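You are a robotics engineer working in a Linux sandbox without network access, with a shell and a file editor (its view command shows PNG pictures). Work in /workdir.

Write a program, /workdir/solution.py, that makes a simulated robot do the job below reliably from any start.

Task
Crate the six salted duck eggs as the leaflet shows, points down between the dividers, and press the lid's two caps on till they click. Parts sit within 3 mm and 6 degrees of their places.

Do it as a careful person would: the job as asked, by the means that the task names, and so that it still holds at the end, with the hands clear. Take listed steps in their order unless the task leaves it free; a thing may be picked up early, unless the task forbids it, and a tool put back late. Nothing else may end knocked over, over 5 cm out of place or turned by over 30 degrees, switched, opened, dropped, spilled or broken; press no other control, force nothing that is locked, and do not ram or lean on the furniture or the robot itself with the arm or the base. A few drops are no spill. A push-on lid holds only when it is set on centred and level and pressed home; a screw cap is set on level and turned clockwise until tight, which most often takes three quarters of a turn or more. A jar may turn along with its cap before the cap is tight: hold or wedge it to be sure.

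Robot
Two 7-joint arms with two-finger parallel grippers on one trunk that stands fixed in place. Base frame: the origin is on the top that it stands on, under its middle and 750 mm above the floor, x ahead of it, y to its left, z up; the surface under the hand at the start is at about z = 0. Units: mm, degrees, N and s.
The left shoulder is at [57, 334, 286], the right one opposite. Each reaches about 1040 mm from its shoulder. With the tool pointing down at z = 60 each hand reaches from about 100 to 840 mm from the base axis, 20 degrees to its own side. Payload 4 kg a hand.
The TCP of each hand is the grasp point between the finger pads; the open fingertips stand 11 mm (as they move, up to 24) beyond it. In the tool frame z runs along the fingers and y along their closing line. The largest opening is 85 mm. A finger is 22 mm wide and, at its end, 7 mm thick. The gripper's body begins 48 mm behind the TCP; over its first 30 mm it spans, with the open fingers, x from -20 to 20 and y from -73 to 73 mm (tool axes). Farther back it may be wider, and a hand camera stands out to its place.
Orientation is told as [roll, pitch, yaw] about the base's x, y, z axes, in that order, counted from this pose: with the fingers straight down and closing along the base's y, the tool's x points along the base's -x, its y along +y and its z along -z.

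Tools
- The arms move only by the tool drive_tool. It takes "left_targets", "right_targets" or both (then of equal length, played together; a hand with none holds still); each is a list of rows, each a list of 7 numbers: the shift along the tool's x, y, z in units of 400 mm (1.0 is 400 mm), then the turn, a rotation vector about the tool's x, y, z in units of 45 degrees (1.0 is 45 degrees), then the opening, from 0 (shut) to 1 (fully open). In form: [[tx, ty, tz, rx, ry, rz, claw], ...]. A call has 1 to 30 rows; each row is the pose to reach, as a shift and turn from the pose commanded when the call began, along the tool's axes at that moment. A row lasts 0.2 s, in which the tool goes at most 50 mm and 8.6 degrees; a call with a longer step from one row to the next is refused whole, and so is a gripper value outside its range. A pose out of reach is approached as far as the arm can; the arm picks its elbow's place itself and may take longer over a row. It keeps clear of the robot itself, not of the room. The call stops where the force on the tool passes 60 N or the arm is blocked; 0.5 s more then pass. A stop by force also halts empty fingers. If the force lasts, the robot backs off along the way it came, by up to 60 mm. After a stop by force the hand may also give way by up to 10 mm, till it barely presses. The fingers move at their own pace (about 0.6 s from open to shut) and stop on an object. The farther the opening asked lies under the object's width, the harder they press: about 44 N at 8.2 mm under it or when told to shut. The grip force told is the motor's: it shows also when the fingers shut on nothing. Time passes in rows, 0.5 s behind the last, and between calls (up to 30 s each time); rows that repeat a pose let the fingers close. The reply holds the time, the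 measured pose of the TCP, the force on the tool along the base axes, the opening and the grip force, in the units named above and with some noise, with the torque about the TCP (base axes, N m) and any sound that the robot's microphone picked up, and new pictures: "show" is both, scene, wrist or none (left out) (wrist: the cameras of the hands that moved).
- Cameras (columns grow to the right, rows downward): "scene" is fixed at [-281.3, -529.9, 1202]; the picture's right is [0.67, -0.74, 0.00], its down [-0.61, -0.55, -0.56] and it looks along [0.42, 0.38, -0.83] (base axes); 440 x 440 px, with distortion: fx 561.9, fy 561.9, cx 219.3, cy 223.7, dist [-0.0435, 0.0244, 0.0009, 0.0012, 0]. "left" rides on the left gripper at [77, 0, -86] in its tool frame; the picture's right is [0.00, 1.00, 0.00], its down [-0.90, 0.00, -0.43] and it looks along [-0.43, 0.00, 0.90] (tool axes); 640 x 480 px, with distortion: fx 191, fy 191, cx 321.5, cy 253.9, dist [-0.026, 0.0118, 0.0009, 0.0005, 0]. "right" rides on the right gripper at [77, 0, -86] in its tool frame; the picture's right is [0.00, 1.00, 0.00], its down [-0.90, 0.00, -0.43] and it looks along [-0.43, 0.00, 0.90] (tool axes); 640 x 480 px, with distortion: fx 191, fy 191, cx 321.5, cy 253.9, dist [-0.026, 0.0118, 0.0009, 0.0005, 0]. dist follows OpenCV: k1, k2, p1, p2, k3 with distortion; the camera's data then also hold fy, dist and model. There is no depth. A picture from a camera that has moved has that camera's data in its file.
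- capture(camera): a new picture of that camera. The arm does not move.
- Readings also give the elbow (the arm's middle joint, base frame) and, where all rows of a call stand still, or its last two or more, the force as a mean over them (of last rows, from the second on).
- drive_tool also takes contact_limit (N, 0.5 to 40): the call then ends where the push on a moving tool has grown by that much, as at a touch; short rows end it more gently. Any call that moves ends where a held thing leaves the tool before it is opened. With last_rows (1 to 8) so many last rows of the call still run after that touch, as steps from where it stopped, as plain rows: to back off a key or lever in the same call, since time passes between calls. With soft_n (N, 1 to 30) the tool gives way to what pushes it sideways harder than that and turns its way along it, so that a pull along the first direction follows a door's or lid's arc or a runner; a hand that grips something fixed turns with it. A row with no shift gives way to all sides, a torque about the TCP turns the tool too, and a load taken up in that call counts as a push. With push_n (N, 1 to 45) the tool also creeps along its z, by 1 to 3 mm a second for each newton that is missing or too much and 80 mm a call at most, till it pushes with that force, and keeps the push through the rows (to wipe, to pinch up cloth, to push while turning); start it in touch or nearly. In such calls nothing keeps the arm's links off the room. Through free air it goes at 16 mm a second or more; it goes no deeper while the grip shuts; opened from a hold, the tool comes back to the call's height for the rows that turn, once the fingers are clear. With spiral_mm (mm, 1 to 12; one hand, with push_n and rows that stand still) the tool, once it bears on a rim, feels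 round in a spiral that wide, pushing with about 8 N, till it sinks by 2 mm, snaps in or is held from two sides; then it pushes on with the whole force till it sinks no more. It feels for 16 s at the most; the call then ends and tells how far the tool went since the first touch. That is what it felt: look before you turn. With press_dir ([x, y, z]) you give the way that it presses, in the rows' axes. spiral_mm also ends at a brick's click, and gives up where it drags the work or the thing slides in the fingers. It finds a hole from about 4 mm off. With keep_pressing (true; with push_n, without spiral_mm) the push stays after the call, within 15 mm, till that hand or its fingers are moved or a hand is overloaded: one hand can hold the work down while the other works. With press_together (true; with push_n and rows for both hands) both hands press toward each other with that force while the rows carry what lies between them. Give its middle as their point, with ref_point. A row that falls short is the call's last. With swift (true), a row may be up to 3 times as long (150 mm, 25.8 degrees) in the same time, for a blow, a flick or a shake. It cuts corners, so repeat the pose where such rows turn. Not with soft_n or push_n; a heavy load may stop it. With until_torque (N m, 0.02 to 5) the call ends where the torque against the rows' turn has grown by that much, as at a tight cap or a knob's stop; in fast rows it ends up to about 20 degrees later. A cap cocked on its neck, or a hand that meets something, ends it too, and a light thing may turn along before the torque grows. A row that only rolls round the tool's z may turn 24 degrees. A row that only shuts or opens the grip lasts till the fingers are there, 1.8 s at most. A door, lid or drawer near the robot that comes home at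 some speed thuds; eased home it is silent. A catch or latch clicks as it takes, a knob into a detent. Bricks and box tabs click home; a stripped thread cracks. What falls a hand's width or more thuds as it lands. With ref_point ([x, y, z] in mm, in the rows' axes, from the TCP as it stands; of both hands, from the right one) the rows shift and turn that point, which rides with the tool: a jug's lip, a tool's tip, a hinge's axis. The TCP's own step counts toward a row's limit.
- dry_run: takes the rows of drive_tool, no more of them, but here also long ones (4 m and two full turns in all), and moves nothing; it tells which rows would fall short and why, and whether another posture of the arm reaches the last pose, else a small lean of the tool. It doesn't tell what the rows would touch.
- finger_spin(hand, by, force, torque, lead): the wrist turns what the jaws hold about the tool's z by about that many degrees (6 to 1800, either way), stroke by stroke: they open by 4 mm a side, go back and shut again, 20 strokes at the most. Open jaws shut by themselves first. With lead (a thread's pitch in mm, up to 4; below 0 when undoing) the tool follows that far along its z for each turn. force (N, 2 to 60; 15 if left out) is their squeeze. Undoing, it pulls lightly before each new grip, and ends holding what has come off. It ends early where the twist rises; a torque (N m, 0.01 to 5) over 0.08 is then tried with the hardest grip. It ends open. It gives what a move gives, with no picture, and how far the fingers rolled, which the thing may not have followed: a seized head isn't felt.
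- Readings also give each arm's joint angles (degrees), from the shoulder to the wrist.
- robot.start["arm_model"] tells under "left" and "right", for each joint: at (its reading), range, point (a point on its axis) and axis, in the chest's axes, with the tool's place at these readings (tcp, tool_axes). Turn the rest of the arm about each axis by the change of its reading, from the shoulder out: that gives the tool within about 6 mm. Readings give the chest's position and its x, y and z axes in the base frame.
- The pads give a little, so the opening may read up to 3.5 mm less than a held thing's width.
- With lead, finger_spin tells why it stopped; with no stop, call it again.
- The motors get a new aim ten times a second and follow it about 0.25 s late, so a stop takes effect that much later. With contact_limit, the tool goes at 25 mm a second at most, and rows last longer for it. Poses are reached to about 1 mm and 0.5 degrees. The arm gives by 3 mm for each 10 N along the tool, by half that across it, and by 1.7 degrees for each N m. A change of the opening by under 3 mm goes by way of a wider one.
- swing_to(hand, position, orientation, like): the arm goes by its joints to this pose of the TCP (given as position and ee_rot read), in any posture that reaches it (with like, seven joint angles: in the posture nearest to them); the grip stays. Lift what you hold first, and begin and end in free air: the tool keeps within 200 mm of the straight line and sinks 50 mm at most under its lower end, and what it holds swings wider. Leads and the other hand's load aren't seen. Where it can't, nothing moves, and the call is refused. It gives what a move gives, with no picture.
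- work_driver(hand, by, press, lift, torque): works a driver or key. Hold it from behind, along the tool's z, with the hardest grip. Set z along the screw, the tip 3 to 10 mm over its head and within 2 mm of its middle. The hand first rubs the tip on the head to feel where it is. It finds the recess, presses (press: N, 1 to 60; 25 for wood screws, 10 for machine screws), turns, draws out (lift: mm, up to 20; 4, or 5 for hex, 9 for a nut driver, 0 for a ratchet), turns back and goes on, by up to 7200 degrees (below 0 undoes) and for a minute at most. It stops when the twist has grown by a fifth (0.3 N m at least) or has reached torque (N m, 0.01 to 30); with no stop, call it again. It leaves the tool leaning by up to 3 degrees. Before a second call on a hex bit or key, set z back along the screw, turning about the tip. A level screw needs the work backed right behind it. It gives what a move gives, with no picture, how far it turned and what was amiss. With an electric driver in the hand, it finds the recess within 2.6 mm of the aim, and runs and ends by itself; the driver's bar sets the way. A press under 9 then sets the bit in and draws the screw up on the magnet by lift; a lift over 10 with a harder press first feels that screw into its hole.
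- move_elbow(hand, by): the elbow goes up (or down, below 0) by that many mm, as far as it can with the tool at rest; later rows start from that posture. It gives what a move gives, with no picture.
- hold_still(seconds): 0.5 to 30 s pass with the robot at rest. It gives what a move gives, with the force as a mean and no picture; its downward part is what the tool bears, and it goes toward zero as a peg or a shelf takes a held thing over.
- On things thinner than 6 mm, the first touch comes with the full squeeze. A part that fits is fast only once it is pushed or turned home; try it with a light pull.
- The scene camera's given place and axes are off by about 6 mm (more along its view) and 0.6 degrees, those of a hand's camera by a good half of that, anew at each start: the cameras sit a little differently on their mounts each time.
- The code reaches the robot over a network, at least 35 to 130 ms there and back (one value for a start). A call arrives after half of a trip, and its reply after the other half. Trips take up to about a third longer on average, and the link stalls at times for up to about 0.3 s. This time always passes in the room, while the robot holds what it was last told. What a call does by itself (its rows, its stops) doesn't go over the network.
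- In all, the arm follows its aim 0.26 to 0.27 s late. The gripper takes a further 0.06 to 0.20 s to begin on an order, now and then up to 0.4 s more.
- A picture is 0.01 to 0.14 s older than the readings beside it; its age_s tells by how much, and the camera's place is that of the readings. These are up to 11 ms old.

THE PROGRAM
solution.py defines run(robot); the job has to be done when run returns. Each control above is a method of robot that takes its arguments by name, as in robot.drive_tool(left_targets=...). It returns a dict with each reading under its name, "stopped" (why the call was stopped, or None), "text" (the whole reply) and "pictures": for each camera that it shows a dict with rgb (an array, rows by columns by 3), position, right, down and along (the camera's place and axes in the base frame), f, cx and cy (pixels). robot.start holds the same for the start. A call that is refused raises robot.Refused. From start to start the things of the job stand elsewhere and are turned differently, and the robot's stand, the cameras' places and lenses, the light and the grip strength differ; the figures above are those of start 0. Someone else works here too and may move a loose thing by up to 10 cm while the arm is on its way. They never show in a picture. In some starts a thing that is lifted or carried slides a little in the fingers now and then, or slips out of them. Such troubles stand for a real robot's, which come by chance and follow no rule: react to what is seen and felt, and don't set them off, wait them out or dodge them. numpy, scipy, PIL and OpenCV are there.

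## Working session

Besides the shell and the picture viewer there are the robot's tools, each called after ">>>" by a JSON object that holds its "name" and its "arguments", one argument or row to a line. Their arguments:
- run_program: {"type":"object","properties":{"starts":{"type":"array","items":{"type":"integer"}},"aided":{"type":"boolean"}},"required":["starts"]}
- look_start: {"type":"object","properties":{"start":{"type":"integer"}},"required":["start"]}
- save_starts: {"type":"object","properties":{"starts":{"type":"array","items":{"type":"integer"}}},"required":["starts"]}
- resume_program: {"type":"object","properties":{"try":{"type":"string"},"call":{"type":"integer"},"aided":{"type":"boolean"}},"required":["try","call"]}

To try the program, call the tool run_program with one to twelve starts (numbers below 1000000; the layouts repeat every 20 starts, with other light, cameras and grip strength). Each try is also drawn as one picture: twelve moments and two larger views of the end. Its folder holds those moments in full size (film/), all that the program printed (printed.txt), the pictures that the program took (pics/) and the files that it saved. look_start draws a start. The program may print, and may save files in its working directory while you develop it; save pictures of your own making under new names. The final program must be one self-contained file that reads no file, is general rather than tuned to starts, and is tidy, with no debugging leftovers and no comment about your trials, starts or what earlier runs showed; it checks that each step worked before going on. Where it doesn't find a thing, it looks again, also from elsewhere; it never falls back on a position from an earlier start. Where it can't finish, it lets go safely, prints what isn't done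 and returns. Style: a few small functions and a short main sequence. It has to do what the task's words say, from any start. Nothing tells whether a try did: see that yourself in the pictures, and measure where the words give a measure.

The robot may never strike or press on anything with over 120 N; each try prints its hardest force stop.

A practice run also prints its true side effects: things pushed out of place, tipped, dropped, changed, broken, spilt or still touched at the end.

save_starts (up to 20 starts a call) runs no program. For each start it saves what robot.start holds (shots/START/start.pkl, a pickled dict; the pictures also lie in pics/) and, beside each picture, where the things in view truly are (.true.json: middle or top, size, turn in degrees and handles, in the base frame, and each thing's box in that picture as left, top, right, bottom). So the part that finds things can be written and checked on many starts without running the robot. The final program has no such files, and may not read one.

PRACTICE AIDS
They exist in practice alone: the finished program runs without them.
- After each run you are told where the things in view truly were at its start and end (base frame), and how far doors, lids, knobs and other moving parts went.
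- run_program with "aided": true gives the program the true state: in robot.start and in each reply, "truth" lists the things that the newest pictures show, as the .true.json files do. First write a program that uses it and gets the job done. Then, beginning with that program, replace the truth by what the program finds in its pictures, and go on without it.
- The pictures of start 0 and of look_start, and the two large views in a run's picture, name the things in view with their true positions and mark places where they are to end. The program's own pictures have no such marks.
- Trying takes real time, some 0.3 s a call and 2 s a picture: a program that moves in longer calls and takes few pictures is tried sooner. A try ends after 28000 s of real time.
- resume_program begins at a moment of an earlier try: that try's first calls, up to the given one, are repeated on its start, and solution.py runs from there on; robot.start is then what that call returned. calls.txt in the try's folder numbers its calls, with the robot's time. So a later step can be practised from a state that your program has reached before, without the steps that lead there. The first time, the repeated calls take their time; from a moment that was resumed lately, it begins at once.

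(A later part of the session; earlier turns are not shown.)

```bash
cd /workdir && sed -n 520,1100p solution.py
```

```text
        with suppress(Trouble):
            self.travel(aside)
            self.move(near)

    def look_round(self, place, beyond):
        """Pictures of a place from three sides, with the fingers that far beyond it."""
        self.other.make_way(place)
        views, self.opening = [], 85
        over = pose(np.clip(place[0, 3], NEAR_X, FAR_X - 20), place[1, 3], max(150, place[2, 3] + 90))
        for twist in (-90, 0, 90):
            self.travel(self.eased(over @ pose(yaw=self.easy_yaw(over) + twist) @ pose(beyond)), 150)
            views.append(self.look())
        return views

    def look(self):
        picture = self.robot.capture(camera=self.name)["pictures"][self.name]
        return View(picture, self.mount, [(gripper_shape(hand.gap), hand.frame) for hand in (self, self.other)])


# ---------------------------------------------------------------- the parts

def grips(centre, rise, length):
    """Hand poses in a part's frame, upright and leaning about centre; a leaning fingertip needs to rise."""
    return [pose(z=rise * np.sin(np.radians(lean))) @ pose(*centre, pitch=lean) @ pose(z=length)
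            for lean in range(0, 45, 5)]


def end_first(half):
    """A divider's way into its slots: one end, then the other."""
    slope = pose(z=-19, pitch=np.degrees(3.7 / half)) @ pose(z=19)
    return [pose(x, 0, z) @ slope for x, z in ((-1.5, 44), (-1.5, 30), (2, 30), (2, 23))] + [pose(0.5, 0, 19)]


@dataclass(eq=False)
class Kind:
    name: str
    shape: Shape
    rest: float                  # height of its frame where it is laid out
    least: float                 # least share of its outline that has to be seen
    top: float = None            # it is sought by the edges at this height ...
    tint: tuple = None           # ... or by this colour
    levels: tuple = (-9, 0, 9)   # how much higher it may be when it is not where it was laid out
    seats: list = None           # its places, in the crate's frame
    width: float = 0             # between the fingers
    grips: list = None
    turns: tuple = (0, 180)      # yaws at which it may be picked up
    seatings: tuple = (0, 180)   # yaws at which it may be put in
    carried: float = 175         # the hand's height with it, which clears the crate's posts
    way: list = None             # poses on the way down to its seat
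    slant: float = 0             # the watching camera's angle to the closing line
    swing: float = 4             # how far it may have turned in the fingers
    pushes: tuple = (8, 12, 16)  # the forces with which it is pushed down, one after another
    drop: float = 0              # it is let go this high over its seat


ANY_YAW = range(0, 360, 15)
CRATE = Kind("crate", crate_shape(), 0, 0.55, top=40.6)
LONG = Kind("long divider", divider_shape(84.6, (-SLOT_X, SLOT_X), 1), 29, 0.38, tint=(0, 0, -0.7),
            seats=[pose(z=30)], width=4, grips=grips((0, 0, 0), 11, 24), way=end_first(85))
SHORT = replace(LONG, name="short divider", shape=divider_shape(55.6, (0,), -1),
                seats=[pose(SLOT_X * s, 0, 30, yaw=90) for s in BOTH],
                grips=grips((18, 0, 0), 11, 24), way=end_first(56))
EGG = Kind("egg", egg_shape(), 40, 0.45, tint=(-5, 5, 0), levels=(-18, -9, 0),
           seats=[pose(x, y, 43.2, yaw=np.copysign(45, -x * y)) for x, y in CELLS],
           width=45, grips=grips((0, 0, -4), 10, 21.7), turns=ANY_YAW,
           carried=165, way=[pose(z=42)], slant=65, swing=0, pushes=(2.5,), drop=12)
LID = Kind("lid", lid_shape(), 8, 0.55, top=45, seats=[pose(z=RIM)],
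           width=14, grips=grips((0, 0, 47), 11, 24), carried=190, way=[pose(z=68)])
CAP = Kind("cap", cap_shape(), 18, 0.45, tint=(1.3, -2.6, 1.3), levels=(-8, 0, 78),
           seats=[pose(POST_X * s, 0, POST_TOP - 3) for s in BOTH],
           width=23, grips=grips((0, 0, 2), 7, 16), turns=ANY_YAW, seatings=ANY_YAW,
           carried=160, way=[pose(z=22)], slant=65, swing=2, pushes=(18, 26, 36))
SHUT_CRATE = replace(CRATE, shape=CRATE.shape.topped(LID.shape, RIM), least=0.45, top=RIM + LID.top)
STEPS = [kind for kind in (LONG, SHORT, EGG, LID, CAP) for _ in kind.seats]


def sight(view, kind, rough=False):
    """The poses of all things of this kind in a picture, the clearest first; rough if their height is unsure."""
    search, found = search_colour if kind.tint else search_edges, []
    fits = [fit([view], kind.shape, guess, (3, 3, 3 * rough, 0, 0, 2)) for level in (kind.levels if rough else (0,))
            for guess in search(view, kind.shape, kind.rest + level, kind.tint or kind.top)]
    for frame, score, _ in sorted(fits, key=lambda f: -f[1]):
        if score > kind.least and all(distance(frame, other) > 20 for other in found):
            found.append(frame)
    return found


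def locate(views, kind, guess, spread, blockers=(), pivot=None):
    frame, score, _ = fit(views, kind.shape, guess, spread, blockers, pivot)
    if score < kind.least:
        raise Trouble(f"the {kind.name} is not where it was expected")
    return frame


def locate_fallen(views, kind, guess, blockers=()):
    """The pose of a part that lies near guess, any way up."""
    def settle(frame):
        for spread in np.outer((6, 4, 3, 2, 1), (1, 1, 1, sway, sway, 3)):
            frame, score, _ = fit(views, shape, frame, spread, blockers, pose(*frame[:3, 3]))
        return 0.1 * (tilt(frame) > 135) - score, frame

    if not views:
        raise Trouble(f"the {kind.name} is hidden")
    shape, sway = (cap_silhouette(), 0) if kind is CAP else (kind.shape, 3)
    ways = [pose(), pose(roll=180), *(pose(pitch=90, yaw=yaw) for yaw in range(0, 360, 45))]
    for view in views:
        view.saturate(6 if kind is EGG else 2)  # an egg may be as bright as the table
    best = guess
    for _ in range(2):
        _, best = cheapest(settle(pose(*best[:3, 3], yaw=numbers(guess)[5]) @ way) for way in ways)
    return locate(views, replace(kind, shape=shape, least=0.55), best, (0,) * 6, blockers)


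def right_way_round(views, cap, last):
    """A cap's ends look much alike. A dark middle shows the open one on top; on its side it points as it last did."""
    def red(view, radius):
        return sample(view.rgb, view.project(cap[:3, 3] + circle(0, 0, 10, radius)[None, :, :3]))[..., 0].mean()

    if np.median([red(view, 2) / red(view, 8.5) for view in views]) < 0.6:
        return pose(*cap[:3, 3], roll=180)
    return cap @ pose(roll=180) if cap[:3, 2] @ (*last[:2, 2], 1) < -0.3 else cap


def egg_offset(views, seat, blockers):
    """How an egg leans in its cell, in the frame of its seat."""
    egg, score, _ = fit(views, EGG.shape, seat, (0, 0, 0, 8, 8, 0), blockers, raised(seat, -10))
    offset = inv(seat) @ (egg if score > 0.55 else locate_fallen(views, EGG, seat, blockers))
    lean = unit(np.cross((0, 0, 1), offset[:3, 2])) * tilt(offset)
    offset[:3, :3] = Rotation.from_rotvec(lean, degrees=True).as_matrix()
    return offset


def easiest(hand, place, yaws, grip):
    """Of a part's equivalent poses the one that is easiest to hold by this grip, after its cost."""
    def cost(frame):
        crossing = max(0, -hand.side * frame[1, 2])
        return hand.strain(frame) + (2 * crossing) ** 2

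    return cheapest((cost(place @ pose(yaw=yaw) @ grip), place @ pose(yaw=yaw)) for yaw in yaws)


def within(frame, other, half_x, half_y):
    return (abs((inv(frame) @ other)[:2, 3]) < (half_x, half_y)).all()


def clear_turns(kind, part, obstacles):
    """The yaws at which the fewest obstacles are in the fingers' way."""
    clashes = [sum(within(part @ pose(yaw=turn), other, 30, 50) for other in obstacles) for turn in kind.turns]
    return [turn for turn, count in zip(kind.turns, clashes) if count == min(clashes)]


# ---------------------------------------------------------------- the job

# From where a hand looks for things: x, y toward its own side, pitch.
CRATE_VANTAGES = [(300, 40, -12), (370, 40, 0), (250, -70, -10), (300, 150, -8), (260, 40, -15)]
PART_VANTAGES = [(x, y + 250, pitch) for x, y, pitch in CRATE_VANTAGES] + [(370, 10, 0), (200, 10, -10)]


class Packer:
    """The two hands, and what they know of the crate."""

    def __init__(self, robot):
        self.errors = (Trouble, robot.Refused)
        self.hands = self.left, self.right = Hand(robot, "left", 1), Hand(robot, "right", -1)
        self.left.other, self.right.other = self.right, self.left
        self.crate, self.crate_kind, self.packed = None, CRATE, []
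        self.worker, self.seat = self.right, None
        self.snags = []   # where a finger was in the grips that failed
        self.nests = {}   # for each kind, a place where one was laid out
        self.astray = []  # the kinds of the parts that were reached for and are not packed

    def persist(self, action, *arguments, tries=6):
        for tries_left in reversed(range(tries)):
            try:
                return action(*arguments)
            except self.errors as trouble:
                if not tries_left:
                    raise
                print(f"Trying again: {trouble}")

    def is_loose(self, part):
        """Whether a part lies beside the crate or on its lid, as against in its seat."""
        on_lid = part[2, 3] > RIM + LID.top and all(distance(part, seat) > 15 for _, seat in self.contents())
        return within(self.crate, part, 116, 71) == on_lid

    def survey(self, first, kind, rough=False):
        """Look for the crate, or for loose parts, and yield what is seen from one vantage after another."""
        hands, vantages = ([first, first.other], PART_VANTAGES) if kind.seats else ([first], CRATE_VANTAGES)
        for hand, (x, y, pitch) in itertools.product(hands, vantages):
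            vantage = pose(x, y * hand.side, 230, pitch=pitch, yaw=180)
            hand.other.make_way(vantage)
            hand.station(vantage)
            view = hand.look()
            lids = sight(view, LID) if "divider" in kind.name else []  # a lid's gaps look like dividers
            found = [part for part in sight(view, kind, rough)
                     if not kind.seats or (self.is_loose(part) and not any(within(lid, part, 116, 71) for lid in lids))]
            if found:
                yield found
        raise Trouble(f"no {kind.name} is to be seen")

    def find(self, hand, kind, rough=False):
        return next(self.survey(hand, kind, rough))

    def calibrate(self, hand):
        """See the crate from three sides: that tells both its place and how the camera sits on the hand."""
        views = hand.look_round(self.find(hand, CRATE, True)[0], 30)
        seen = [sight(view, CRATE, True) for view in views]
        if not all(seen):
            raise Trouble("the crate is not where it was expected")
        system = np.vstack([np.c_[-view.camera[:3, :3], np.eye(3, 2)] for view in views])
        *shift, x, y = np.linalg.lstsq(system, np.concatenate([poses[0][:3, 3] for poses in seen]), rcond=None)[0]
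        for view in views:
            view.camera = view.camera @ pose(*shift)
        self.crate, score, rest = fit(views, CRATE.shape, pose(x, y, yaw=numbers(seen[1][0])[5]), (1, 1, 0, 0, 0, 1),
                                      camera_spread=(1.5, 1.5, 1.5, 0.4, 0.4, 0.4))
        if score < 0.75:
            raise Trouble("the three views of the crate do not agree")
        hand.mount = hand.mount @ pose(*shift) @ rest

    def find_crate(self, hand):
        """Seek the crate anew; of its two equivalent poses keep the one that it had."""
        found = self.find(hand, self.crate_kind)[0]
        self.crate = min(found, found @ pose(yaw=180), key=lambda frame: turn_between(frame, self.crate))

    @property
    def goal(self):
        return self.crate @ self.seat

    def contents(self):
        return [(kind.shape, self.crate @ seat) for kind, seat in self.packed]

    def blockers(self):
        return [(CRATE.shape, self.crate), *self.contents()]

    def free_seats(self, kind):
        return [seat for seat in kind.seats if all(distance(seat, taken) > 1 for _, taken in self.packed)]

    def inspect(self, *blockers):
        """Take a picture with each hand, update the crate's pose from both, and align each of them with it."""
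        views = [hand.look() for hand in self.hands]
        shape, blockers = self.crate_kind.shape, [*self.contents(), *blockers]
        crate = fit(views, shape, self.crate, (2, 2, 0, 0, 0, 1), blockers)[0]
        for view in views:
            fit([view], shape, crate, (0,) * 6, blockers, camera_spread=(0.4, 0.4, 0.4, 0.1, 0.1, 0.1))
        self.crate = locate(views, self.crate_kind, crate, (0,) * 6, blockers)
        return views

    def scout(self, kind):
        return self.left if kind is EGG else self.right

    def choose(self, kind):
        """Find a part and settle its seat and its hand; returns its pose and the grip with the least strain."""
        scout = self.scout(kind)
        part, *others = self.recover(kind) if kind in self.astray else self.find(scout, kind)
        turns = clear_turns(kind, part, others + self.snags)
        free = sorted(self.free_seats(kind), key=lambda seat: -scout.reach(self.crate @ seat))
        nearer = sum(scout.reach(other) < scout.reach(part) for other in others)
        self.seat = free[min(nearer, len(free) - 1)]  # the most cramped parts get the roomiest seats

        def option(hand, grip):
            cost, turned = easiest(hand, part, turns, grip)
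            cost += easiest(hand, self.goal, kind.seatings, grip)[0]
            return cost + tilt(grip) / 20 + (hand is not scout), hand, turned, grip

        _, self.worker, part, grip = cheapest(option(hand, grip) for hand in self.hands for grip in kind.grips)
        return part, grip

    def pick(self, kind, part, grip):
        hand = self.worker
        sought = replace(kind, least=0) if kind in self.astray else kind  # the crate may hide a part that has fallen
        self.snags.append(part @ grip @ pose(y=45))
        hand.other.make_way(part)
        hand.opening = kind.width + 20
        hand.travel(raised(part @ grip, 50))
        part = locate([hand.look()], sought, part, (3, 3, 0, 0, 0, 1.5), self.blockers(), pose(*part[:3, 3]))
        self.nests[kind] = max(part, self.nests.get(kind, part), key=self.scout(kind).reach)
        self.astray.append(kind)
        hand.opening = kind.width + 13
        hand.move(raised(part @ grip, 30), part @ grip, step=5, contact_limit=4)
        if distance(hand.frame, part @ grip) > 4:
            raise Trouble(f"the fingers met something by the {kind.name}")
        part = locate([hand.look()], sought, part, (1, 1, 0, 0, 0, 1), self.blockers(), pose(*part[:3, 3]))
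        hand.grip(kind.width - 9)
        hand.load, hand.source = inv(grip), part
        hand.load[:3, 3] = carry(inv(hand.frame), part[:3, 3]) * (1, 0, 1)
        if not (abs(hand.gap - kind.width) < 4.5 and hand.rise(40, step=10) and hand.holds()):
            hand.grip(max(hand.gap, kind.width) + 20)
            raise Trouble(f"the {kind.name} is not in the fingers")
        self.snags.pop()

    def lower(self, kind):
        """Take the load along its way, then push it down ever harder; tells whether it has come home."""
        def height():
            return (hand.frame @ hand.load - self.goal)[2, 3] - kind.drop

        hand = self.worker
        stops = [self.goal @ stop @ inv(hand.load) for stop in (*kind.way, pose(z=kind.drop + 4))]
        hand.sounds.clear()
        if hand.move(stops[0]) and hand.move(*stops, step=3, contact_limit=8):
            hand.move(stops[-1])
        for force in kind.pushes:
            if -4 < height() < 11 and hand.holds():
                hand.rise(-height() - 0.7 * force, step=1, contact_limit=force)
                if height() < 3.5 and hand.holds() and (kind is not CAP or hand.clicked()):
                    return True
        return False

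    def hover(self, kind):
        """Bring the working hand over the seat, and the other one near to watch."""
        hand = self.worker
        self.seat = inv(self.crate) @ easiest(hand, self.goal, kind.seatings, inv(hand.load))[1]
        hover = raised(self.goal @ kind.way[0] @ inv(hand.load), 5)
        hand.other.make_way(hover)
        hand.travel(hover, kind.carried)
        hand.other.watch(hover, kind.slant)
        return hover

    def insert(self, kind):
        """Bring a part down into a seat; the hand is still there at the end."""
        self.worker.other.make_way()
        if self.worker.holds():
            self.find_crate(self.worker.other)
        elif kind is EGG and kind in self.astray and self.adopt_egg():
            return
        else:
            self.pick(kind, *self.choose(kind))
        hand, hover = self.worker, self.hover(kind)
        held = hand.frame @ hand.load
        hand.load = inv(hand.frame) @ locate(self.inspect((kind.shape, held)), replace(kind, least=0.35), held,
                                             (3, 1, 3, 0, kind.swing, 0), pivot=hand.frame @ pose(z=-15))
        if not self.lower(kind):
            hand.rise(hover[2, 3] - hand.aim[2, 3], step=10)
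            raise Trouble(f"the {kind.name} did not go home")

    def check(self, kind):
        """Rise a little and tell how the part sits, in the frame of its seat."""
        self.worker.rise(20)
        views, blockers = self.inspect((kind.shape, self.goal)), self.blockers()
        if kind is EGG:
            return egg_offset(views, self.goal, blockers)
        offset = inv(self.goal) @ locate(views, kind, self.goal, (1, 1, 2, 1, 2, 1), blockers, raised(self.goal, -10))
        if norm(offset[:3, 3]) > 3 or tilt(offset) > 6:
            raise Trouble(f"the {kind.name} does not sit right")
        return offset

    def release(self, kind):
        self.worker.grip(kind.width + 5)
        self.worker.rise(35, step=20)
        return self.persist(self.check, kind)

    def straighten(self, offset):
        """Turn a leaning egg upright in its cell, by 12 degrees at most, from a grip that leans half as far."""
        hand, share = self.worker, min(1, 12 / tilt(offset))
        half, whole = (self.goal @ between(np.eye(4), offset, 1, turn) for turn in (share / 2, share))
        grip = min(EGG.grips, key=lambda g: hand.strain(self.goal @ g) + tilt(g) / 20)
        fingertips = carry(half @ grip, box(-11, 11, -32, 32, -fingertip(EGG.width), 0))
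        grip = raised(half @ grip, DIVIDER_TOP + 1.5 - fingertips[:, 2].min())
        hand.move(raised(grip, 30))
        hand.move(raised(grip, 25), grip, step=3, contact_limit=4)
        hand.grip(EGG.width - 9)
        hand.load = inv(hand.frame) @ whole
        if hand.rise(6) and hand.holds():
            self.lower(replace(EGG, way=[pose(z=7)], drop=0))

    def put_back(self):
        """Set down what is held where it came from, or where it first touches on its way down."""
        hand = self.worker
        if hand.holds():
            place = raised(hand.source @ inv(hand.load), -3)
            hand.other.make_way(place)
            hand.travel(raised(place, 191 - place[2, 3]), 190)
            hand.move(place, step=3, contact_limit=3)
            hand.grip(hand.gap + 10)

    def hindrance(self, hand, frame, fingers):
        """How much the crate, the leaflet behind it, the other arm and what was met before are in a hand's way."""
        corners = abs(carry(inv(self.crate) @ frame, fingers.corners))
        depth = max((size - abs(corners - (x, 0, 0))).min(1).max() for x, size in CRATE_ROOM)
        snags = sum(within(frame, snag, 20, 50) for snag in self.snags)
        beyond, crowding = carry(frame, CAMERA)[0] - FAR_X, 180 - norm((carry(frame, WRIST) - hand.other.shoulder)[:2])
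        return max(0, depth) ** 2 / 10 + max(0, beyond) / 6 + max(0, crowding) / 2 + 6 * snags

    def pick_fallen(self, kind, part):
        """Grip a part so that it can be put back where its kind was laid out, more upright by up to 65 degrees.
        A twisted grip is for one that lies against an obstacle, and only serves to move it."""
        def option(hand, turned, twist, slant, shift):
            fall = abs(heading(turned[2, 2::-2]))
            grip = pose(pitch=fall) @ pose(yaw=twist) @ pose(shift, pitch=slant)
            width = max(kind.width, np.ptp(kind.shape.corners @ grip[:3, 1]) if twist else 0)
            grip = grip @ kind.grips[0] @ pose(z=3 - (width - kind.width) / 2.5)
            lean = fall if twist else max(0, fall + slant - 45)
            rest = pose(z=-12, pitch=-lean) @ pose(z=12) if lean < 45 else pose(pitch=-lean)
            cost, nest = easiest(hand, self.nests[kind], kind.turns, rest @ grip)
            cost += hand.strain(turned @ grip) + self.hindrance(hand, turned @ grip, fingers)
            cost += lean / 10 + abs(slant) / 30 + abs(shift) / 6 + (hand is not self.scout(kind))
            return cost, hand, turned, grip, width, nest @ rest

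        fingers = gripper_shape(kind.width + 20)
        level = [part @ pose(yaw=turn) for turn in kind.turns]
        level = [frame for frame in level if frame[2, 0] > max(other[2, 0] for other in level) - 0.001]
        twists = range(0, 360, 30) if kind in (EGG, CAP) and len(level) < 3 else (0,)
        ways = itertools.product(self.hands, level, twists, range(-20, 40, 10), (-6, 0, 6))
        cost, self.worker, part, grip, width, nest = cheapest(itertools.starmap(option, ways))
        if cost > 40 or tilt(part @ grip) > 35:
            raise Trouble(f"the {kind.name} cannot be gripped as it lies")
        self.pick(replace(kind, width=width, least=0), part, grip)
        self.worker.source = nest

    def examine(self, kind, guesses):
        """Look at one likely place after another from three sides, and yield the pose of the part that lies there."""
        for guess in guesses:
            with suppress(Trouble):
                views = (self.left if guess[1, 3] > 0 else self.right).look_round(guess, -25)
                views = [view for view in views if view.shows(carry(guess, [(0, 0, 9)]), self.blockers())]
                part = locate_fallen(views, kind, guess, self.blockers())
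                if self.is_loose(part) == self.is_loose(guess):
                    yield right_way_round(views, part, self.worker.source) if kind is CAP else part

    def restore(self, kind):
        """Like find, but a close look makes sure of the first part. If none stands, a fallen one is set up instead."""
        for guesses in self.survey(self.scout(kind), replace(kind, least=0.25), True):
            fallen = []
            for part in self.examine(kind, sorted(guesses, key=lambda guess: guess[0, 3] > FAR_X)[:4]):
                if tilt(part) < 15 and abs(part[2, 3] - kind.rest) < 3:
                    part = pose(*part[:2, 3], kind.rest, yaw=numbers(part)[5])
                    return [part, *(other for other in guesses if distance(other, part) > 30)]
                fallen.append(part)
            if fallen:
                self.pick_fallen(kind, fallen[0])
                self.put_back()
                return []
            if kind not in (EGG, CAP):
                return self.find(self.scout(kind), kind)

    def recover(self, kind):
        for _ in range(8):
            if parts := self.restore(kind):
                return parts
        raise Trouble(f"the {kind.name} does not stay upright")

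    def adopt_egg(self):
        """Tell whether an egg has fallen into a free cell. If so, the hands go there as if they had put it in."""
        self.worker = self.left
        self.find_crate(self.worker)
        eggs = [egg for view in self.worker.look_round(self.crate, 30) for egg in sight(view, replace(EGG, least=0.2))]
        for self.seat in self.free_seats(EGG):
            for egg in self.examine(EGG, [egg for egg in eggs if distance(egg, self.goal) < 15][:1]):
                if tilt(egg) > 30:
                    self.seat = self.seat @ pose(yaw=heading((inv(self.goal) @ egg)[:3, 2]))
                options = [(easiest(hand, self.goal, EGG.seatings, grip)[0] + tilt(grip) / 20, hand, grip)
                           for hand in self.hands for grip in EGG.grips]
                _, self.worker, grip = cheapest(options)
                self.worker.load = inv(grip)
                self.hover(EGG)
                return True
        return False

    def deliver(self, kind):
        """Insert a part; one that would not go in is first put back, to be gripped afresh."""
        self.put_back()
        self.persist(self.insert, kind, tries=3)

    def pack(self, kind):
        self.persist(self.deliver, kind, tries=4)
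        offset = self.release(kind)
        for _ in range(20):
            if kind is EGG and tilt(offset) > 3.5:
                self.straighten(offset)
                offset = self.release(kind)
        if tilt(offset) > 6:
            raise Trouble(f"the {kind.name} does not stand upright")
        self.packed.append((kind, self.seat))
        self.astray.remove(kind)
        self.snags.clear()
        if kind is LID:
            self.crate_kind = SHUT_CRATE

    def withdraw(self):
        """Put back what is still held, and take the hands clear."""
        self.put_back()
        self.worker.other.make_way()
        self.worker.make_way()


def run(robot):
    packer = Packer(robot)
    try:
        for hand in packer.hands:
            packer.persist(hand.get_ready)
        for hand in packer.hands:
            packer.persist(packer.calibrate, hand)
        for kind in STEPS:
            packer.pack(kind)
        print("The crate is packed and both caps have clicked.")
    except packer.errors as trouble:
        print(f"Stopped: {trouble}. Not done:", ", ".join(kind.name for kind in STEPS[len(packer.packed):]))
    try:
        packer.persist(packer.withdraw)
    except packer.errors as trouble:
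        print(f"The hands are not clear: {trouble}")
```

>>> {"name": "run_program", "arguments": {
  "starts": [212,213,214,215,216,217,218,219,220,221,222,223]
}}

```text
start 212: the program ran to its end; ended at 662 s after 387 calls; force stops 0; side effects: none; picture: runs/045_start212/film.png
truly, at the start (base frame, mm): egg crate middle [273.0, -49.0, 51.0], turned 21.0 degrees; salted duck egg middle [276.0, 271.0, 40.0], turned -89.0 degrees; salted duck egg middle [278.0, 171.0, 40.0], turned -89.0 degrees; salted duck egg middle [361.0, 273.0, 40.0], turned -89.0 degrees; salted duck egg middle [363.0, 173.0, 40.0], turned -89.0 degrees; salted duck egg middle [446.0, 274.0, 40.0], turned -89.0 degrees; salted duck egg middle [448.0, 174.0, 40.0], turned -89.0 degrees; long divider middle [298.0, -321.0, 29.0], turned -90.0 degrees; short divider middle [243.0, -295.0, 29.0], turned 0.0 degrees; short divider middle [243.0, -427.0, 29.0], turned 0.0 degrees; slatted lid middle [443.0, -361.0, 43.0], turned -90.0 degrees; post cap middle [293.0, -446.0, 18.0], turned -90.0 degrees; post cap middle [338.0, -471.0, 18.0], turned -90.0 degrees; egg crate leaflet middle [646.0, -41.0, 133.0], turned -90.0 degrees; egg board middle [377.0, 223.0, 15.0], turned -89.0 degrees; crate parts board middle [373.0, -361.0, 15.0], turned -90.0 degrees
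truly, at the end (base frame, mm): egg crate middle [274.0, -51.0, 51.0], turned 21.0 degrees; salted duck egg middle [339.0, -58.0, 44.0], turned -87.0 degrees; salted duck egg middle [285.0, -79.0, 44.0], turned -171.0 degrees; salted duck egg middle [230.0, -100.0, 43.0], turned -97.0 degrees; salted duck egg middle [317.0, -3.0, 44.0], turned -81.0 degrees; salted duck egg middle [263.0, -23.0, 43.0], turned -98.0 degrees; salted duck egg middle [209.0, -44.0, 43.0], turned 171.0 degrees; long divider middle [274.0, -51.0, 30.0], turned 21.0 degrees; short divider middle [301.0, -41.0, 30.0], turned 21.0 degrees; short divider middle [247.0, -61.0, 30.0], turned 21.0 degrees; slatted lid middle [274.0, -51.0, 76.0], turned 21.0 degrees; post cap middle [365.0, -16.0, 98.0], turned 111.0 degrees; post cap middle [182.0, -86.0, 98.0], turned 6.0 degrees; crate parts board middle [373.0, -361.0, 15.0], turned -90.0 degrees; egg board middle [378.0, 223.0, 15.0], turned -89.0 degrees; egg crate leaflet middle [646.0, -41.0, 133.0], turned -90.0 degrees
The crate is packed and both caps have clicked.

start 213: the program ran to its end; ended at 704 s after 390 calls; force stops 0; side effects: none; picture: runs/045_start213/film.png
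truly, at the start (base frame, mm): egg crate middle [270.0, 79.0, 51.0], turned -84.0 degrees; salted duck egg middle [213.0, 390.0, 40.0], turned -85.0 degrees; salted duck egg middle [221.0, 291.0, 40.0], turned -85.0 degrees; salted duck egg middle [298.0, 397.0, 40.0], turned -85.0 degrees; salted duck egg middle [306.0, 297.0, 40.0], turned -85.0 degrees; salted duck egg middle [382.0, 404.0, 40.0], turned -85.0 degrees; salted duck egg middle [390.0, 304.0, 40.0], turned -85.0 degrees; long divider middle [227.0, -221.0, 29.0], turned -88.0 degrees; short divider middle [172.0, -197.0, 29.0], turned 2.0 degrees; short divider middle [177.0, -329.0, 29.0], turned 2.0 degrees; slatted lid middle [374.0, -256.0, 43.0], turned -88.0 degrees; post cap middle [208.0, -353.0, 18.0], turned 60.0 degrees; post cap middle [273.0, -370.0, 18.0], turned -88.0 degrees; egg crate leaflet middle [596.0, 59.0, 133.0], turned -90.0 degrees; crate parts board middle [304.0, -258.0, 15.0], turned -88.0 degrees; egg board middle [317.0, 348.0, 15.0], turned -85.0 degrees
truly, at the end (base frame, mm): egg crate middle [267.0, 79.0, 51.0], turned -84.0 degrees; salted duck egg middle [303.0, 24.0, 44.0], turned -90.0 degrees; salted duck egg middle [244.0, 18.0, 44.0], turned 60.0 degrees; salted duck egg middle [296.0, 83.0, 44.0], turned 88.0 degrees; salted duck egg middle [237.0, 76.0, 43.0], turned -84.0 degrees; salted duck egg middle [290.0, 140.0, 43.0], turned -142.0 degrees; salted duck egg middle [231.0, 133.0, 44.0], turned 151.0 degrees; long divider middle [267.0, 79.0, 30.0], turned -84.0 degrees; short divider middle [271.0, 50.0, 30.0], turned 96.0 degrees; short divider middle [264.0, 108.0, 30.0], turned -84.0 degrees; slatted lid middle [266.0, 79.0, 76.0],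 turned -84.0 degrees; post cap middle [256.0, 176.0, 98.0], turned -8.0 degrees; post cap middle [277.0, -18.0, 98.0], turned -156.0 degrees; egg board middle [318.0, 349.0, 15.0], turned -86.0 degrees; crate parts board middle [303.0, -259.0, 15.0], turned -88.0 degrees; egg crate leaflet middle [596.0, 59.0, 133.0], turned -90.0 degrees
The crate is packed and both caps have clicked.

start 214: the program ran to its end; ended at 738 s after 400 calls; force stops 0; side effects: none; picture: runs/045_start214/film.png
truly, at the start (base frame, mm): egg crate middle [261.0, -53.0, 51.0], turned -112.0 degrees; salted duck egg middle [225.0, 300.0, 40.0], turned -92.0 degrees; salted duck egg middle [221.0, 200.0, 40.0], turned -92.0 degrees; salted duck egg middle [310.0, 297.0, 40.0], turned -92.0 degrees; salted duck egg middle [306.0, 197.0, 40.0], turned -92.0 degrees; salted duck egg middle [395.0, 294.0, 40.0], turned -92.0 degrees; salted duck egg middle [391.0, 194.0, 40.0], turned -92.0 degrees; long divider middle [250.0, -320.0, 29.0], turned -92.0 degrees; short divider middle [195.0, -292.0, 29.0], turned -2.0 degrees; short divider middle [192.0, -424.0, 29.0], turned -2.0 degrees; slatted lid middle [393.0, -364.0, 43.0], turned -92.0 degrees; post cap middle [241.0, -444.0, 18.0], turned -92.0 degrees; post cap middle [299.0, -475.0, 18.0], turned -93.0 degrees; egg crate leaflet middle [596.0, -41.0, 133.0], turned -90.0 degrees; crate parts board middle [324.0, -362.0, 15.0], turned -92.0 degrees; egg board middle [323.0, 246.0, 15.0], turned -92.0 degrees
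truly, at the end (base frame, mm): egg crate middle [262.0, -52.0, 51.0], turned -112.0 degrees; salted duck egg middle [268.0, -117.0, 43.0], turned -109.0 degrees; salted duck egg middle [290.0, -63.0, 43.0], turned -51.0 degrees; salted duck egg middle [213.0, -95.0, 43.0], turned -22.0 degrees; salted duck egg middle [312.0, -10.0, 44.0], turned -129.0 degrees; salted duck egg middle [235.0, -41.0, 44.0], turned -71.0 degrees; salted duck egg middle [257.0, 12.0, 43.0], turned -52.0 degrees; long divider middle [263.0, -52.0, 30.0], turned -112.0 degrees; short divider middle [273.0, -26.0, 30.0], turned -112.0 degrees; short divider middle [252.0, -79.0, 30.0], turned -112.0 degrees; slatted lid middle [263.0, -52.0, 76.0], turned 68.0 degrees; post cap middle [299.0, 39.0, 98.0], turned -140.0 degrees; post cap middle [226.0, -143.0, 98.0], turned -23.0 degrees; crate parts board middle [323.0, -362.0, 15.0], turned -92.0 degrees; egg board middle [323.0, 244.0, 15.0], turned -92.0 degrees; egg crate leaflet middle [596.0, -41.0, 133.0], turned -90.0 degrees
Trying again: the cap is not where it was expected
The crate is packed and both caps have clicked.

start 215: the program ran to its end; ended at 718 s after 401 calls; force stops 0; side effects: none; picture: runs/045_start215/film.png
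truly, at the start (base frame, mm): egg crate middle [297.0, 49.0, 51.0], turned -116.0 degrees; salted duck egg middle [274.0, 401.0, 40.0], turned -93.0 degrees; salted duck egg middle [270.0, 301.0, 40.0], turned -93.0 degrees; salted duck egg middle [359.0, 397.0, 40.0], turned -93.0 degrees; salted duck egg middle [355.0, 297.0, 40.0], turned -93.0 degrees; salted duck egg middle [444.0, 393.0, 40.0], turned -93.0 degrees; salted duck egg middle [439.0, 293.0, 40.0], turned -93.0 degrees; long divider middle [273.0, -219.0, 29.0], turned -86.0 degrees; short divider middle [216.0, -198.0, 29.0], turned 4.0 degrees; short divider middle [226.0, -329.0, 29.0], turned 4.0 degrees; slatted lid middle [420.0, -248.0, 43.0], turned -86.0 degrees; post cap middle [277.0, -344.0, 18.0], turned -86.0 degrees; post cap middle [324.0, -366.0, 18.0], turned -86.0 degrees; egg board middle [372.0, 346.0, 15.0], turned -93.0 degrees; egg crate leaflet middle [647.0, 91.0, 133.0], turned -91.0 degrees; crate parts board middle [351.0, -253.0, 15.0], turned -86.0 degrees
truly, at the end (base frame, mm): egg crate middle [297.0, 51.0, 51.0], turned -117.0 degrees; salted duck egg middle [323.0, 37.0, 44.0], turned 43.0 degrees; salted duck egg middle [297.0, -15.0, 43.0], turned -146.0 degrees; salted duck egg middle [244.0, 13.0, 43.0], turned -178.0 degrees; salted duck egg middle [349.0, 88.0, 44.0], turned -163.0 degrees; salted duck egg middle [297.0, 116.0, 43.0], turned -88.0 degrees; salted duck egg middle [270.0, 64.0, 44.0], turned -76.0 degrees; long divider middle [297.0, 51.0, 30.0], turned -117.0 degrees; short divider middle [284.0, 24.0, 30.0], turned 63.0 degrees; short divider middle [310.0, 76.0, 30.0], turned 63.0 degrees; slatted lid middle [296.0, 51.0, 76.0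], turned -117.0 degrees; post cap middle [342.0, 138.0, 98.0], turned -146.0 degrees; post cap middle [252.0, -37.0, 98.0], turned -176.0 degrees; crate parts board middle [350.0, -253.0, 15.0], turned -86.0 degrees; egg board middle [371.0, 347.0, 15.0], turned -93.0 degrees; folded yellow t-shirt middle [242.0, -680.0, 31.0], turned -89.0 degrees
Trying again: the cap is not where it was expected
The crate is packed and both caps have clicked.

start 216: the program ran to its end; ended at 673 s after 393 calls; force stops 0; side effects: none; picture: runs/045_start216/film.png
truly, at the start (base frame, mm): egg crate middle [348.0, 10.0, 51.0], turned -79.0 degrees; salted duck egg middle [265.0, 324.0, 40.0], turned -86.0 degrees; salted duck egg middle [271.0, 224.0, 40.0], turned -86.0 degrees; salted duck egg middle [350.0, 330.0, 40.0], turned -86.0 degrees; salted duck egg middle [356.0, 230.0, 40.0], turned -86.0 degrees; salted duck egg middle [435.0, 335.0, 40.0], turned -86.0 degrees; salted duck egg middle [441.0, 235.0, 40.0], turned -86.0 degrees; long divider middle [287.0, -255.0, 29.0], turned -97.0 degrees; short divider middle [236.0, -222.0, 29.0], turned -7.0 degrees; short divider middle [221.0, -354.0, 29.0], turned -7.0 degrees; slatted lid middle [427.0, -311.0, 43.0], turned -97.0 degrees; post cap middle [268.0, -378.0, 18.0], turned -97.0 degrees; post cap middle [309.0, -416.0, 18.0], turned -29.0 degrees; egg crate leaflet middle [646.0, 9.0, 133.0], turned -90.0 degrees; egg board middle [368.0, 281.0, 15.0], turned -86.0 degrees; crate parts board middle [357.0, -303.0, 15.0], turned -97.0 degrees
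truly, at the end (base frame, mm): egg crate middle [346.0, 12.0, 51.0], turned -80.0 degrees; salted duck egg middle [384.0, -41.0, 43.0], turned -111.0 degrees; salted duck egg middle [327.0, -50.0, 44.0], turned 31.0 degrees; salted duck egg middle [375.0, 17.0, 44.0], turned -122.0 degrees; salted duck egg middle [316.0, 7.0, 43.0], turned 161.0 degrees; salted duck egg middle [365.0, 74.0, 44.0], turned -124.0 degrees; salted duck egg middle [307.0, 64.0, 43.0], turned 160.0 degrees; long divider middle [346.0, 12.0, 30.0], turned -80.0 degrees; short divider middle [351.0, -17.0, 30.0], turned 100.0 degrees; short divider middle [342.0, 41.0, 30.0], turned -80.0 degrees; slatted lid middle [346.0, 12.0, 76.0], turned -80.0 degrees; post cap middle [329.0, 109.0, 98.0], turned -165.0 degrees; post cap middle [362.0, -85.0, 98.0], turned -94.0 degrees; egg board middle [367.0, 281.0, 15.0], turned -87.0 degrees; crate parts board middle [357.0, -303.0, 15.0], turned -97.0 degrees; egg crate leaflet middle [646.0, 9.0, 133.0], turned -90.0 degrees
The crate is packed and both caps have clicked.

start 217: the program ran to its end; ended at 786 s after 447 calls; force stops 0; side effects: none; picture: runs/045_start217/film.png
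truly, at the start (base frame, mm): egg crate middle [265.0, 133.0, 51.0], turned -113.0 degrees; salted duck egg middle [213.0, 459.0, 40.0], turned -82.0 degrees; salted duck egg middle [227.0, 360.0, 40.0], turned -82.0 degrees; salted duck egg middle [297.0, 471.0, 40.0], turned -82.0 degrees; salted duck egg middle [311.0, 372.0, 40.0], turned -82.0 degrees; salted duck egg middle [381.0, 482.0, 40.0], turned -82.0 degrees; salted duck egg middle [395.0, 383.0, 40.0], turned -82.0 degrees; long divider middle [245.0, -117.0, 29.0], turned -88.0 degrees; short divider middle [189.0, -93.0, 29.0], turned 2.0 degrees; short divider middle [193.0, -225.0, 29.0], turned 2.0 degrees; slatted lid middle [391.0, -153.0, 43.0], turned -88.0 degrees; post cap middle [243.0, -242.0, 18.0], turned -88.0 degrees; post cap middle [289.0, -266.0, 18.0], turned -88.0 degrees; egg board middle [319.0, 423.0, 15.0], turned -82.0 degrees; crate parts board middle [321.0, -155.0, 15.0], turned -88.0 degrees; egg crate leaflet middle [595.0, 159.0, 133.0], turned -90.0 degrees
truly, at the end (base frame, mm): egg crate middle [266.0, 134.0, 51.0], turned -114.0 degrees; salted duck egg middle [293.0, 122.0, 44.0], turned 10.0 degrees; salted duck egg middle [270.0, 69.0, 43.0], turned 156.0 degrees; salted duck egg middle [216.0, 92.0, 43.0], turned -174.0 degrees; salted duck egg middle [316.0, 175.0, 43.0], turned -25.0 degrees; salted duck egg middle [262.0, 199.0, 43.0], turned 97.0 degrees; salted duck egg middle [239.0, 146.0, 43.0], turned 98.0 degrees; long divider middle [266.0, 134.0, 30.0], turned -114.0 degrees; short divider middle [255.0, 107.0, 30.0], turned 66.0 degrees; short divider middle [278.0, 160.0, 30.0], turned 66.0 degrees; slatted lid middle [267.0, 134.0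, 76.0], turned -114.0 degrees; post cap middle [306.0, 223.0, 98.0], turned -38.0 degrees; post cap middle [227.0, 44.0, 98.0], turned -68.0 degrees; egg board middle [320.0, 422.0, 15.0], turned -82.0 degrees; crate parts board middle [319.0, -155.0, 15.0], turned -89.0 degrees; egg crate leaflet middle [595.0, 159.0, 133.0], turned -90.0 degrees
The crate is packed and both caps have clicked.

start 218: the program ran to its end; ended at 913 s after 494 calls; force stops 0; side effects: none; picture: runs/045_start218/film.png
truly, at the start (base frame, mm): egg crate middle [293.0, 21.0, 51.0], turned -73.0 degrees; salted duck egg middle [270.0, 340.0, 40.0], turned -94.0 degrees; salted duck egg middle [262.0, 240.0, 40.0], turned -94.0 degrees; salted duck egg middle [355.0, 334.0, 40.0], turned -94.0 degrees; salted duck egg middle [347.0, 234.0, 40.0], turned -94.0 degrees; salted duck egg middle [439.0, 328.0, 40.0], turned -94.0 degrees; salted duck egg middle [432.0, 228.0, 40.0], turned -94.0 degrees; long divider middle [294.0, -262.0, 29.0], turned -87.0 degrees; short divider middle [238.0, -239.0, 29.0], turned 3.0 degrees; short divider middle [245.0, -371.0, 29.0], turned 3.0 degrees; slatted lid middle [441.0, -294.0, 43.0], turned -87.0 degrees; post cap middle [296.0, -387.0, 18.0], turned -87.0 degrees; post cap middle [343.0, -410.0, 18.0], turned -87.0 degrees; egg board middle [366.0, 283.0, 15.0], turned -94.0 degrees; crate parts board middle [371.0, -298.0, 15.0], turned -87.0 degrees; egg crate leaflet middle [646.0, 9.0, 133.0], turned -90.0 degrees
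truly, at the end (base frame, mm): egg crate middle [291.0, 20.0, 51.0], turned -74.0 degrees; salted duck egg middle [280.0, -44.0, 43.0], turned -102.0 degrees; salted duck egg middle [336.0, -27.0, 43.0], turned -104.0 degrees; salted duck egg middle [320.0, 29.0, 44.0], turned -126.0 degrees; salted duck egg middle [263.0, 12.0, 43.0], turned 165.0 degrees; salted duck egg middle [303.0, 84.0, 43.0], turned -131.0 degrees; salted duck egg middle [247.0, 67.0, 43.0], turned 167.0 degrees; long divider middle [292.0, 20.0, 30.0], turned -73.0 degrees; short divider middle [300.0, -8.0, 30.0], turned 107.0 degrees; short divider middle [283.0, 48.0, 30.0], turned 107.0 degrees; slatted lid middle [291.0, 21.0, 76.0], turned -74.0 degrees; post cap middle [264.0, 114.0, 98.0], turned -131.0 degrees; post cap middle [319.0, -74.0, 98.0], turned -25.0 degrees; crate parts board middle [370.0, -298.0, 15.0], turned -87.0 degrees; egg board middle [364.0, 281.0, 15.0], turned -95.0 degrees; egg crate leaflet middle [646.0, 9.0, 133.0], turned -90.0 degrees
Trying again: the right hand was stopped on its way
The crate is packed and both caps have clicked.

start 219: the program ran to its end; ended at 676 s after 411 calls; force stops 0; side effects: none; picture: runs/045_start219/film.png
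truly, at the start (base frame, mm): egg crate middle [288.0, -26.0, 51.0], turned -95.0 degrees; salted duck egg middle [273.0, 326.0, 40.0], turned -94.0 degrees; salted duck egg middle [267.0, 226.0, 40.0], turned -94.0 degrees; salted duck egg middle [358.0, 321.0, 40.0], turned -94.0 degrees; salted duck egg middle [352.0, 221.0, 40.0], turned -94.0 degrees; salted duck egg middle [443.0, 315.0, 40.0], turned -94.0 degrees; salted duck egg middle [436.0, 216.0, 40.0], turned -94.0 degrees; long divider middle [305.0, -255.0, 29.0], turned -90.0 degrees; short divider middle [250.0, -229.0, 29.0], turned 0.0 degrees; short divider middle [250.0, -361.0, 29.0], turned 0.0 degrees; slatted lid middle [450.0, -295.0, 43.0], turned -90.0 degrees; post cap middle [300.0, -380.0, 18.0], turned -90.0 degrees; post cap middle [344.0, -391.0, 18.0], turned 3.0 degrees; egg crate leaflet middle [646.0, 9.0, 133.0], turned -90.0 degrees; crate parts board middle [380.0, -295.0, 15.0], turned -90.0 degrees; egg board middle [370.0, 270.0, 15.0], turned -94.0 degrees
truly, at the end (base frame, mm): egg crate middle [283.0, -25.0, 51.0], turned -95.0 degrees; salted duck egg middle [307.0, -85.0, 43.0], turned -126.0 degrees; salted duck egg middle [248.0, -80.0, 44.0], turned 3.0 degrees; salted duck egg middle [313.0, -28.0, 44.0], turned -146.0 degrees; salted duck egg middle [254.0, -22.0, 43.0], turned 146.0 degrees; salted duck egg middle [259.0, 36.0, 44.0], turned 125.0 degrees; salted duck egg middle [318.0, 30.0, 43.0], turned -127.0 degrees; long divider middle [284.0, -25.0, 30.0], turned 85.0 degrees; short divider middle [281.0, -54.0, 30.0], turned 85.0 degrees; short divider middle [287.0, 4.0, 30.0], turned 84.0 degrees; slatted lid middle [283.0, -24.0, 76.0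], turned -96.0 degrees; post cap middle [293.0, 73.0, 98.0], turned 99.0 degrees; post cap middle [274.0, -122.0, 98.0], turned 57.0 degrees; crate parts board middle [380.0, -295.0, 15.0], turned -90.0 degrees; egg board middle [369.0, 271.0, 15.0], turned -94.0 degrees; egg crate leaflet middle [646.0, 9.0, 133.0], turned -90.0 degrees
The crate is packed and both caps have clicked.

start 220: the program ran to its end; ended at 710 s after 416 calls; force stops 0; side effects: none; picture: runs/045_start220/film.png
truly, at the start (base frame, mm): egg crate middle [281.0, 41.0, 51.0], turned -94.0 degrees; salted duck egg middle [225.0, 384.0, 40.0], turned -94.0 degrees; salted duck egg middle [219.0, 284.0, 40.0], turned -94.0 degrees; salted duck egg middle [310.0, 378.0, 40.0], turned -94.0 degrees; salted duck egg middle [303.0, 279.0, 40.0], turned -94.0 degrees; salted duck egg middle [395.0, 373.0, 40.0], turned -94.0 degrees; salted duck egg middle [388.0, 273.0, 40.0], turned -94.0 degrees; long divider middle [255.0, -205.0, 29.0], turned -90.0 degrees; short divider middle [200.0, -179.0, 29.0], turned 0.0 degrees; short divider middle [200.0, -311.0, 29.0], turned 0.0 degrees; slatted lid middle [400.0, -245.0, 43.0], turned -90.0 degrees; post cap middle [250.0, -330.0, 18.0], turned -90.0 degrees; post cap middle [295.0, -355.0, 18.0], turned -90.0 degrees; egg board middle [322.0, 328.0, 15.0], turned -94.0 degrees; egg crate leaflet middle [596.0, 59.0, 133.0], turned -90.0 degrees; crate parts board middle [330.0, -245.0, 15.0], turned -90.0 degrees
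truly, at the end (base frame, mm): egg crate middle [280.0, 40.0, 51.0], turned -94.0 degrees; salted duck egg middle [246.0, -16.0, 44.0], turned -27.0 degrees; salted duck egg middle [305.0, -20.0, 43.0], turned -66.0 degrees; salted duck egg middle [313.0, 96.0, 44.0], turned -25.0 degrees; salted duck egg middle [309.0, 38.0, 44.0], turned 96.0 degrees; salted duck egg middle [254.0, 101.0, 43.0], turned 118.0 degrees; salted duck egg middle [250.0, 42.0, 43.0], turned 146.0 degrees; long divider middle [280.0, 41.0, 30.0], turned -94.0 degrees; short divider middle [278.0, 12.0, 30.0], turned 86.0 degrees; short divider middle [282.0, 69.0, 30.0], turned 86.0 degrees; slatted lid middle [280.0, 41.0, 76.0], turned -94.0 degrees; post cap middle [286.0, 138.0, 98.0], turned -49.0 degrees; post cap middle [273.0, -57.0, 98.0], turned -154.0 degrees; egg board middle [321.0, 328.0, 15.0], turned -94.0 degrees; crate parts board middle [330.0, -245.0, 15.0], turned -90.0 degrees; egg crate leaflet middle [596.0, 59.0, 133.0], turned -90.0 degrees
The crate is packed and both caps have clicked.

start 221: the program ran to its end; ended at 681 s after 395 calls; force stops 0; side effects: none; picture: runs/045_start221/film.png
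truly, at the start (base frame, mm): egg crate middle [296.0, 2.0, 51.0], turned -76.0 degrees; salted duck egg middle [277.0, 339.0, 40.0], turned -93.0 degrees; salted duck egg middle [273.0, 239.0, 40.0], turned -93.0 degrees; salted duck egg middle [362.0, 335.0, 40.0], turned -93.0 degrees; salted duck egg middle [357.0, 235.0, 40.0], turned -93.0 degrees; salted duck egg middle [447.0, 331.0, 40.0], turned -93.0 degrees; salted duck egg middle [442.0, 231.0, 40.0], turned -93.0 degrees; long divider middle [287.0, -266.0, 29.0], turned -90.0 degrees; short divider middle [232.0, -239.0, 29.0], turned 0.0 degrees; short divider middle [231.0, -371.0, 29.0], turned 0.0 degrees; slatted lid middle [431.0, -307.0, 43.0], turned -90.0 degrees; post cap middle [281.0, -391.0, 18.0], turned -90.0 degrees; post cap middle [325.0, -416.0, 18.0], turned -90.0 degrees; crate parts board middle [361.0, -306.0, 15.0], turned -90.0 degrees; egg crate leaflet middle [650.0, 22.0, 133.0], turned -90.0 degrees; egg board middle [375.0, 285.0, 15.0], turned -93.0 degrees
truly, at the end (base frame, mm): egg crate middle [292.0, 0.0, 51.0], turned -75.0 degrees; salted duck egg middle [336.0, -48.0, 44.0], turned -94.0 degrees; salted duck egg middle [279.0, -64.0, 44.0], turned 32.0 degrees; salted duck egg middle [321.0, 7.0, 44.0], turned -115.0 degrees; salted duck egg middle [264.0, -8.0, 43.0], turned 165.0 degrees; salted duck egg middle [306.0, 63.0, 44.0], turned -123.0 degrees; salted duck egg middle [248.0, 48.0, 43.0], turned 162.0 degrees; long divider middle [292.0, 0.0, 30.0], turned -75.0 degrees; short divider middle [300.0, -28.0, 30.0], turned 105.0 degrees; short divider middle [285.0, 27.0, 30.0], turned -75.0 degrees; slatted lid middle [292.0, -1.0, 76.0],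 turned -75.0 degrees; post cap middle [267.0, 94.0, 98.0], turned -150.0 degrees; post cap middle [318.0, -95.0, 98.0], turned -30.0 degrees; crate parts board middle [361.0, -306.0, 15.0], turned -90.0 degrees; egg board middle [374.0, 285.0, 15.0], turned -93.0 degrees; egg crate leaflet middle [650.0, 22.0, 133.0], turned -90.0 degrees
The crate is packed and both caps have clicked.

start 222: the program ran to its end; ended at 698 s after 409 calls; force stops 0; side effects: none; picture: runs/045_start222/film.png
truly, at the start (base frame, mm): egg crate middle [344.0, 5.0, 51.0], turned 62.0 degrees; salted duck egg middle [268.0, 328.0, 40.0], turned -92.0 degrees; salted duck egg middle [264.0, 228.0, 40.0], turned -92.0 degrees; salted duck egg middle [353.0, 325.0, 40.0], turned -92.0 degrees; salted duck egg middle [349.0, 225.0, 40.0], turned -92.0 degrees; salted duck egg middle [438.0, 322.0, 40.0], turned -92.0 degrees; salted duck egg middle [434.0, 222.0, 40.0], turned -92.0 degrees; long divider middle [305.0, -255.0, 29.0], turned -90.0 degrees; short divider middle [250.0, -229.0, 29.0], turned 0.0 degrees; short divider middle [250.0, -361.0, 29.0], turned 0.0 degrees; slatted lid middle [450.0, -295.0, 43.0], turned -90.0 degrees; post cap middle [301.0, -398.0, 18.0], turned 63.0 degrees; post cap middle [345.0, -405.0, 18.0], turned -90.0 degrees; egg crate leaflet middle [646.0, 9.0, 133.0], turned -90.0 degrees; egg board middle [366.0, 274.0, 15.0], turned -92.0 degrees; crate parts board middle [380.0, -295.0, 15.0], turned -90.0 degrees
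truly, at the end (base frame, mm): egg crate middle [342.0, 4.0, 51.0], turned 62.0 degrees; salted duck egg middle [341.0, -61.0, 43.0], turned -148.0 degrees; salted duck egg middle [368.0, -9.0, 44.0], turned -51.0 degrees; salted duck egg middle [396.0, 41.0, 43.0], turned -150.0 degrees; salted duck egg middle [290.0, -33.0, 43.0], turned -148.0 degrees; salted duck egg middle [316.0, 18.0, 44.0], turned -74.0 degrees; salted duck egg middle [343.0, 70.0, 43.0], turned -57.0 degrees; long divider middle [343.0, 4.0, 30.0], turned 62.0 degrees; short divider middle [329.0, -22.0, 30.0], turned 62.0 degrees; short divider middle [356.0, 30.0, 30.0], turned 62.0 degrees; slatted lid middle [343.0, 5.0, 76.0], turned -118.0 degrees; post cap middle [388.0, 91.0, 98.0], turned -101.0 degrees; post cap middle [297.0, -82.0, 98.0], turned -28.0 degrees; crate parts board middle [381.0, -295.0, 15.0], turned -90.0 degrees; egg board middle [366.0, 273.0, 15.0], turned -92.0 degrees; egg crate leaflet middle [646.0, 9.0, 133.0], turned -90.0 degrees
The crate is packed and both caps have clicked.

start 223: the program ran to its end; ended at 728 s after 412 calls; force stops 0; side effects: none; picture: runs/045_start223/film.png
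truly, at the start (base frame, mm): egg crate middle [349.0, 114.0, 51.0], turned -125.0 degrees; salted duck egg middle [275.0, 437.0, 40.0], turned -92.0 degrees; salted duck egg middle [270.0, 338.0, 40.0], turned -92.0 degrees; salted duck egg middle [360.0, 434.0, 40.0], turned -92.0 degrees; salted duck egg middle [355.0, 334.0, 40.0], turned -92.0 degrees; salted duck egg middle [444.0, 430.0, 40.0], turned -92.0 degrees; salted duck egg middle [440.0, 330.0, 40.0], turned -92.0 degrees; long divider middle [288.0, -173.0, 29.0], turned -96.0 degrees; short divider middle [236.0, -142.0, 29.0], turned -6.0 degrees; short divider middle [223.0, -273.0, 29.0], turned -6.0 degrees; slatted lid middle [430.0, -216.0, 43.0], turned -91.0 degrees; post cap middle [270.0, -297.0, 18.0], turned -96.0 degrees; post cap middle [313.0, -327.0, 18.0], turned -96.0 degrees; crate parts board middle [358.0, -221.0, 15.0], turned -96.0 degrees; egg board middle [372.0, 383.0, 15.0], turned -92.0 degrees; egg crate leaflet middle [646.0, 109.0, 133.0], turned -90.0 degrees
truly, at the end (base frame, mm): egg crate middle [351.0, 113.0, 51.0], turned -124.0 degrees; salted duck egg middle [408.0, 144.0, 43.0], turned 26.0 degrees; salted duck egg middle [343.0, 48.0, 44.0], turned 35.0 degrees; salted duck egg middle [294.0, 81.0, 43.0], turned 176.0 degrees; salted duck egg middle [375.0, 96.0, 43.0], turned 176.0 degrees; salted duck egg middle [326.0, 129.0, 43.0], turned -94.0 degrees; salted duck egg middle [359.0, 177.0, 43.0], turned -95.0 degrees; long divider middle [350.0, 113.0, 30.0], turned -124.0 degrees; short divider middle [334.0, 89.0, 30.0], turned -124.0 degrees; short divider middle [367.0, 137.0, 30.0], turned 56.0 degrees; slatted lid middle [350.0, 113.0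, 76.0], turned -124.0 degrees; post cap middle [406.0, 194.0, 98.0], turned -44.0 degrees; post cap middle [295.0, 32.0, 98.0], turned -178.0 degrees; egg board middle [372.0, 385.0, 15.0], turned -92.0 degrees; crate parts board middle [359.0, -221.0, 15.0], turned -96.0 degrees; egg crate leaflet middle [646.0, 109.0, 133.0], turned -90.0 degrees
The crate is packed and both caps have clicked.
```

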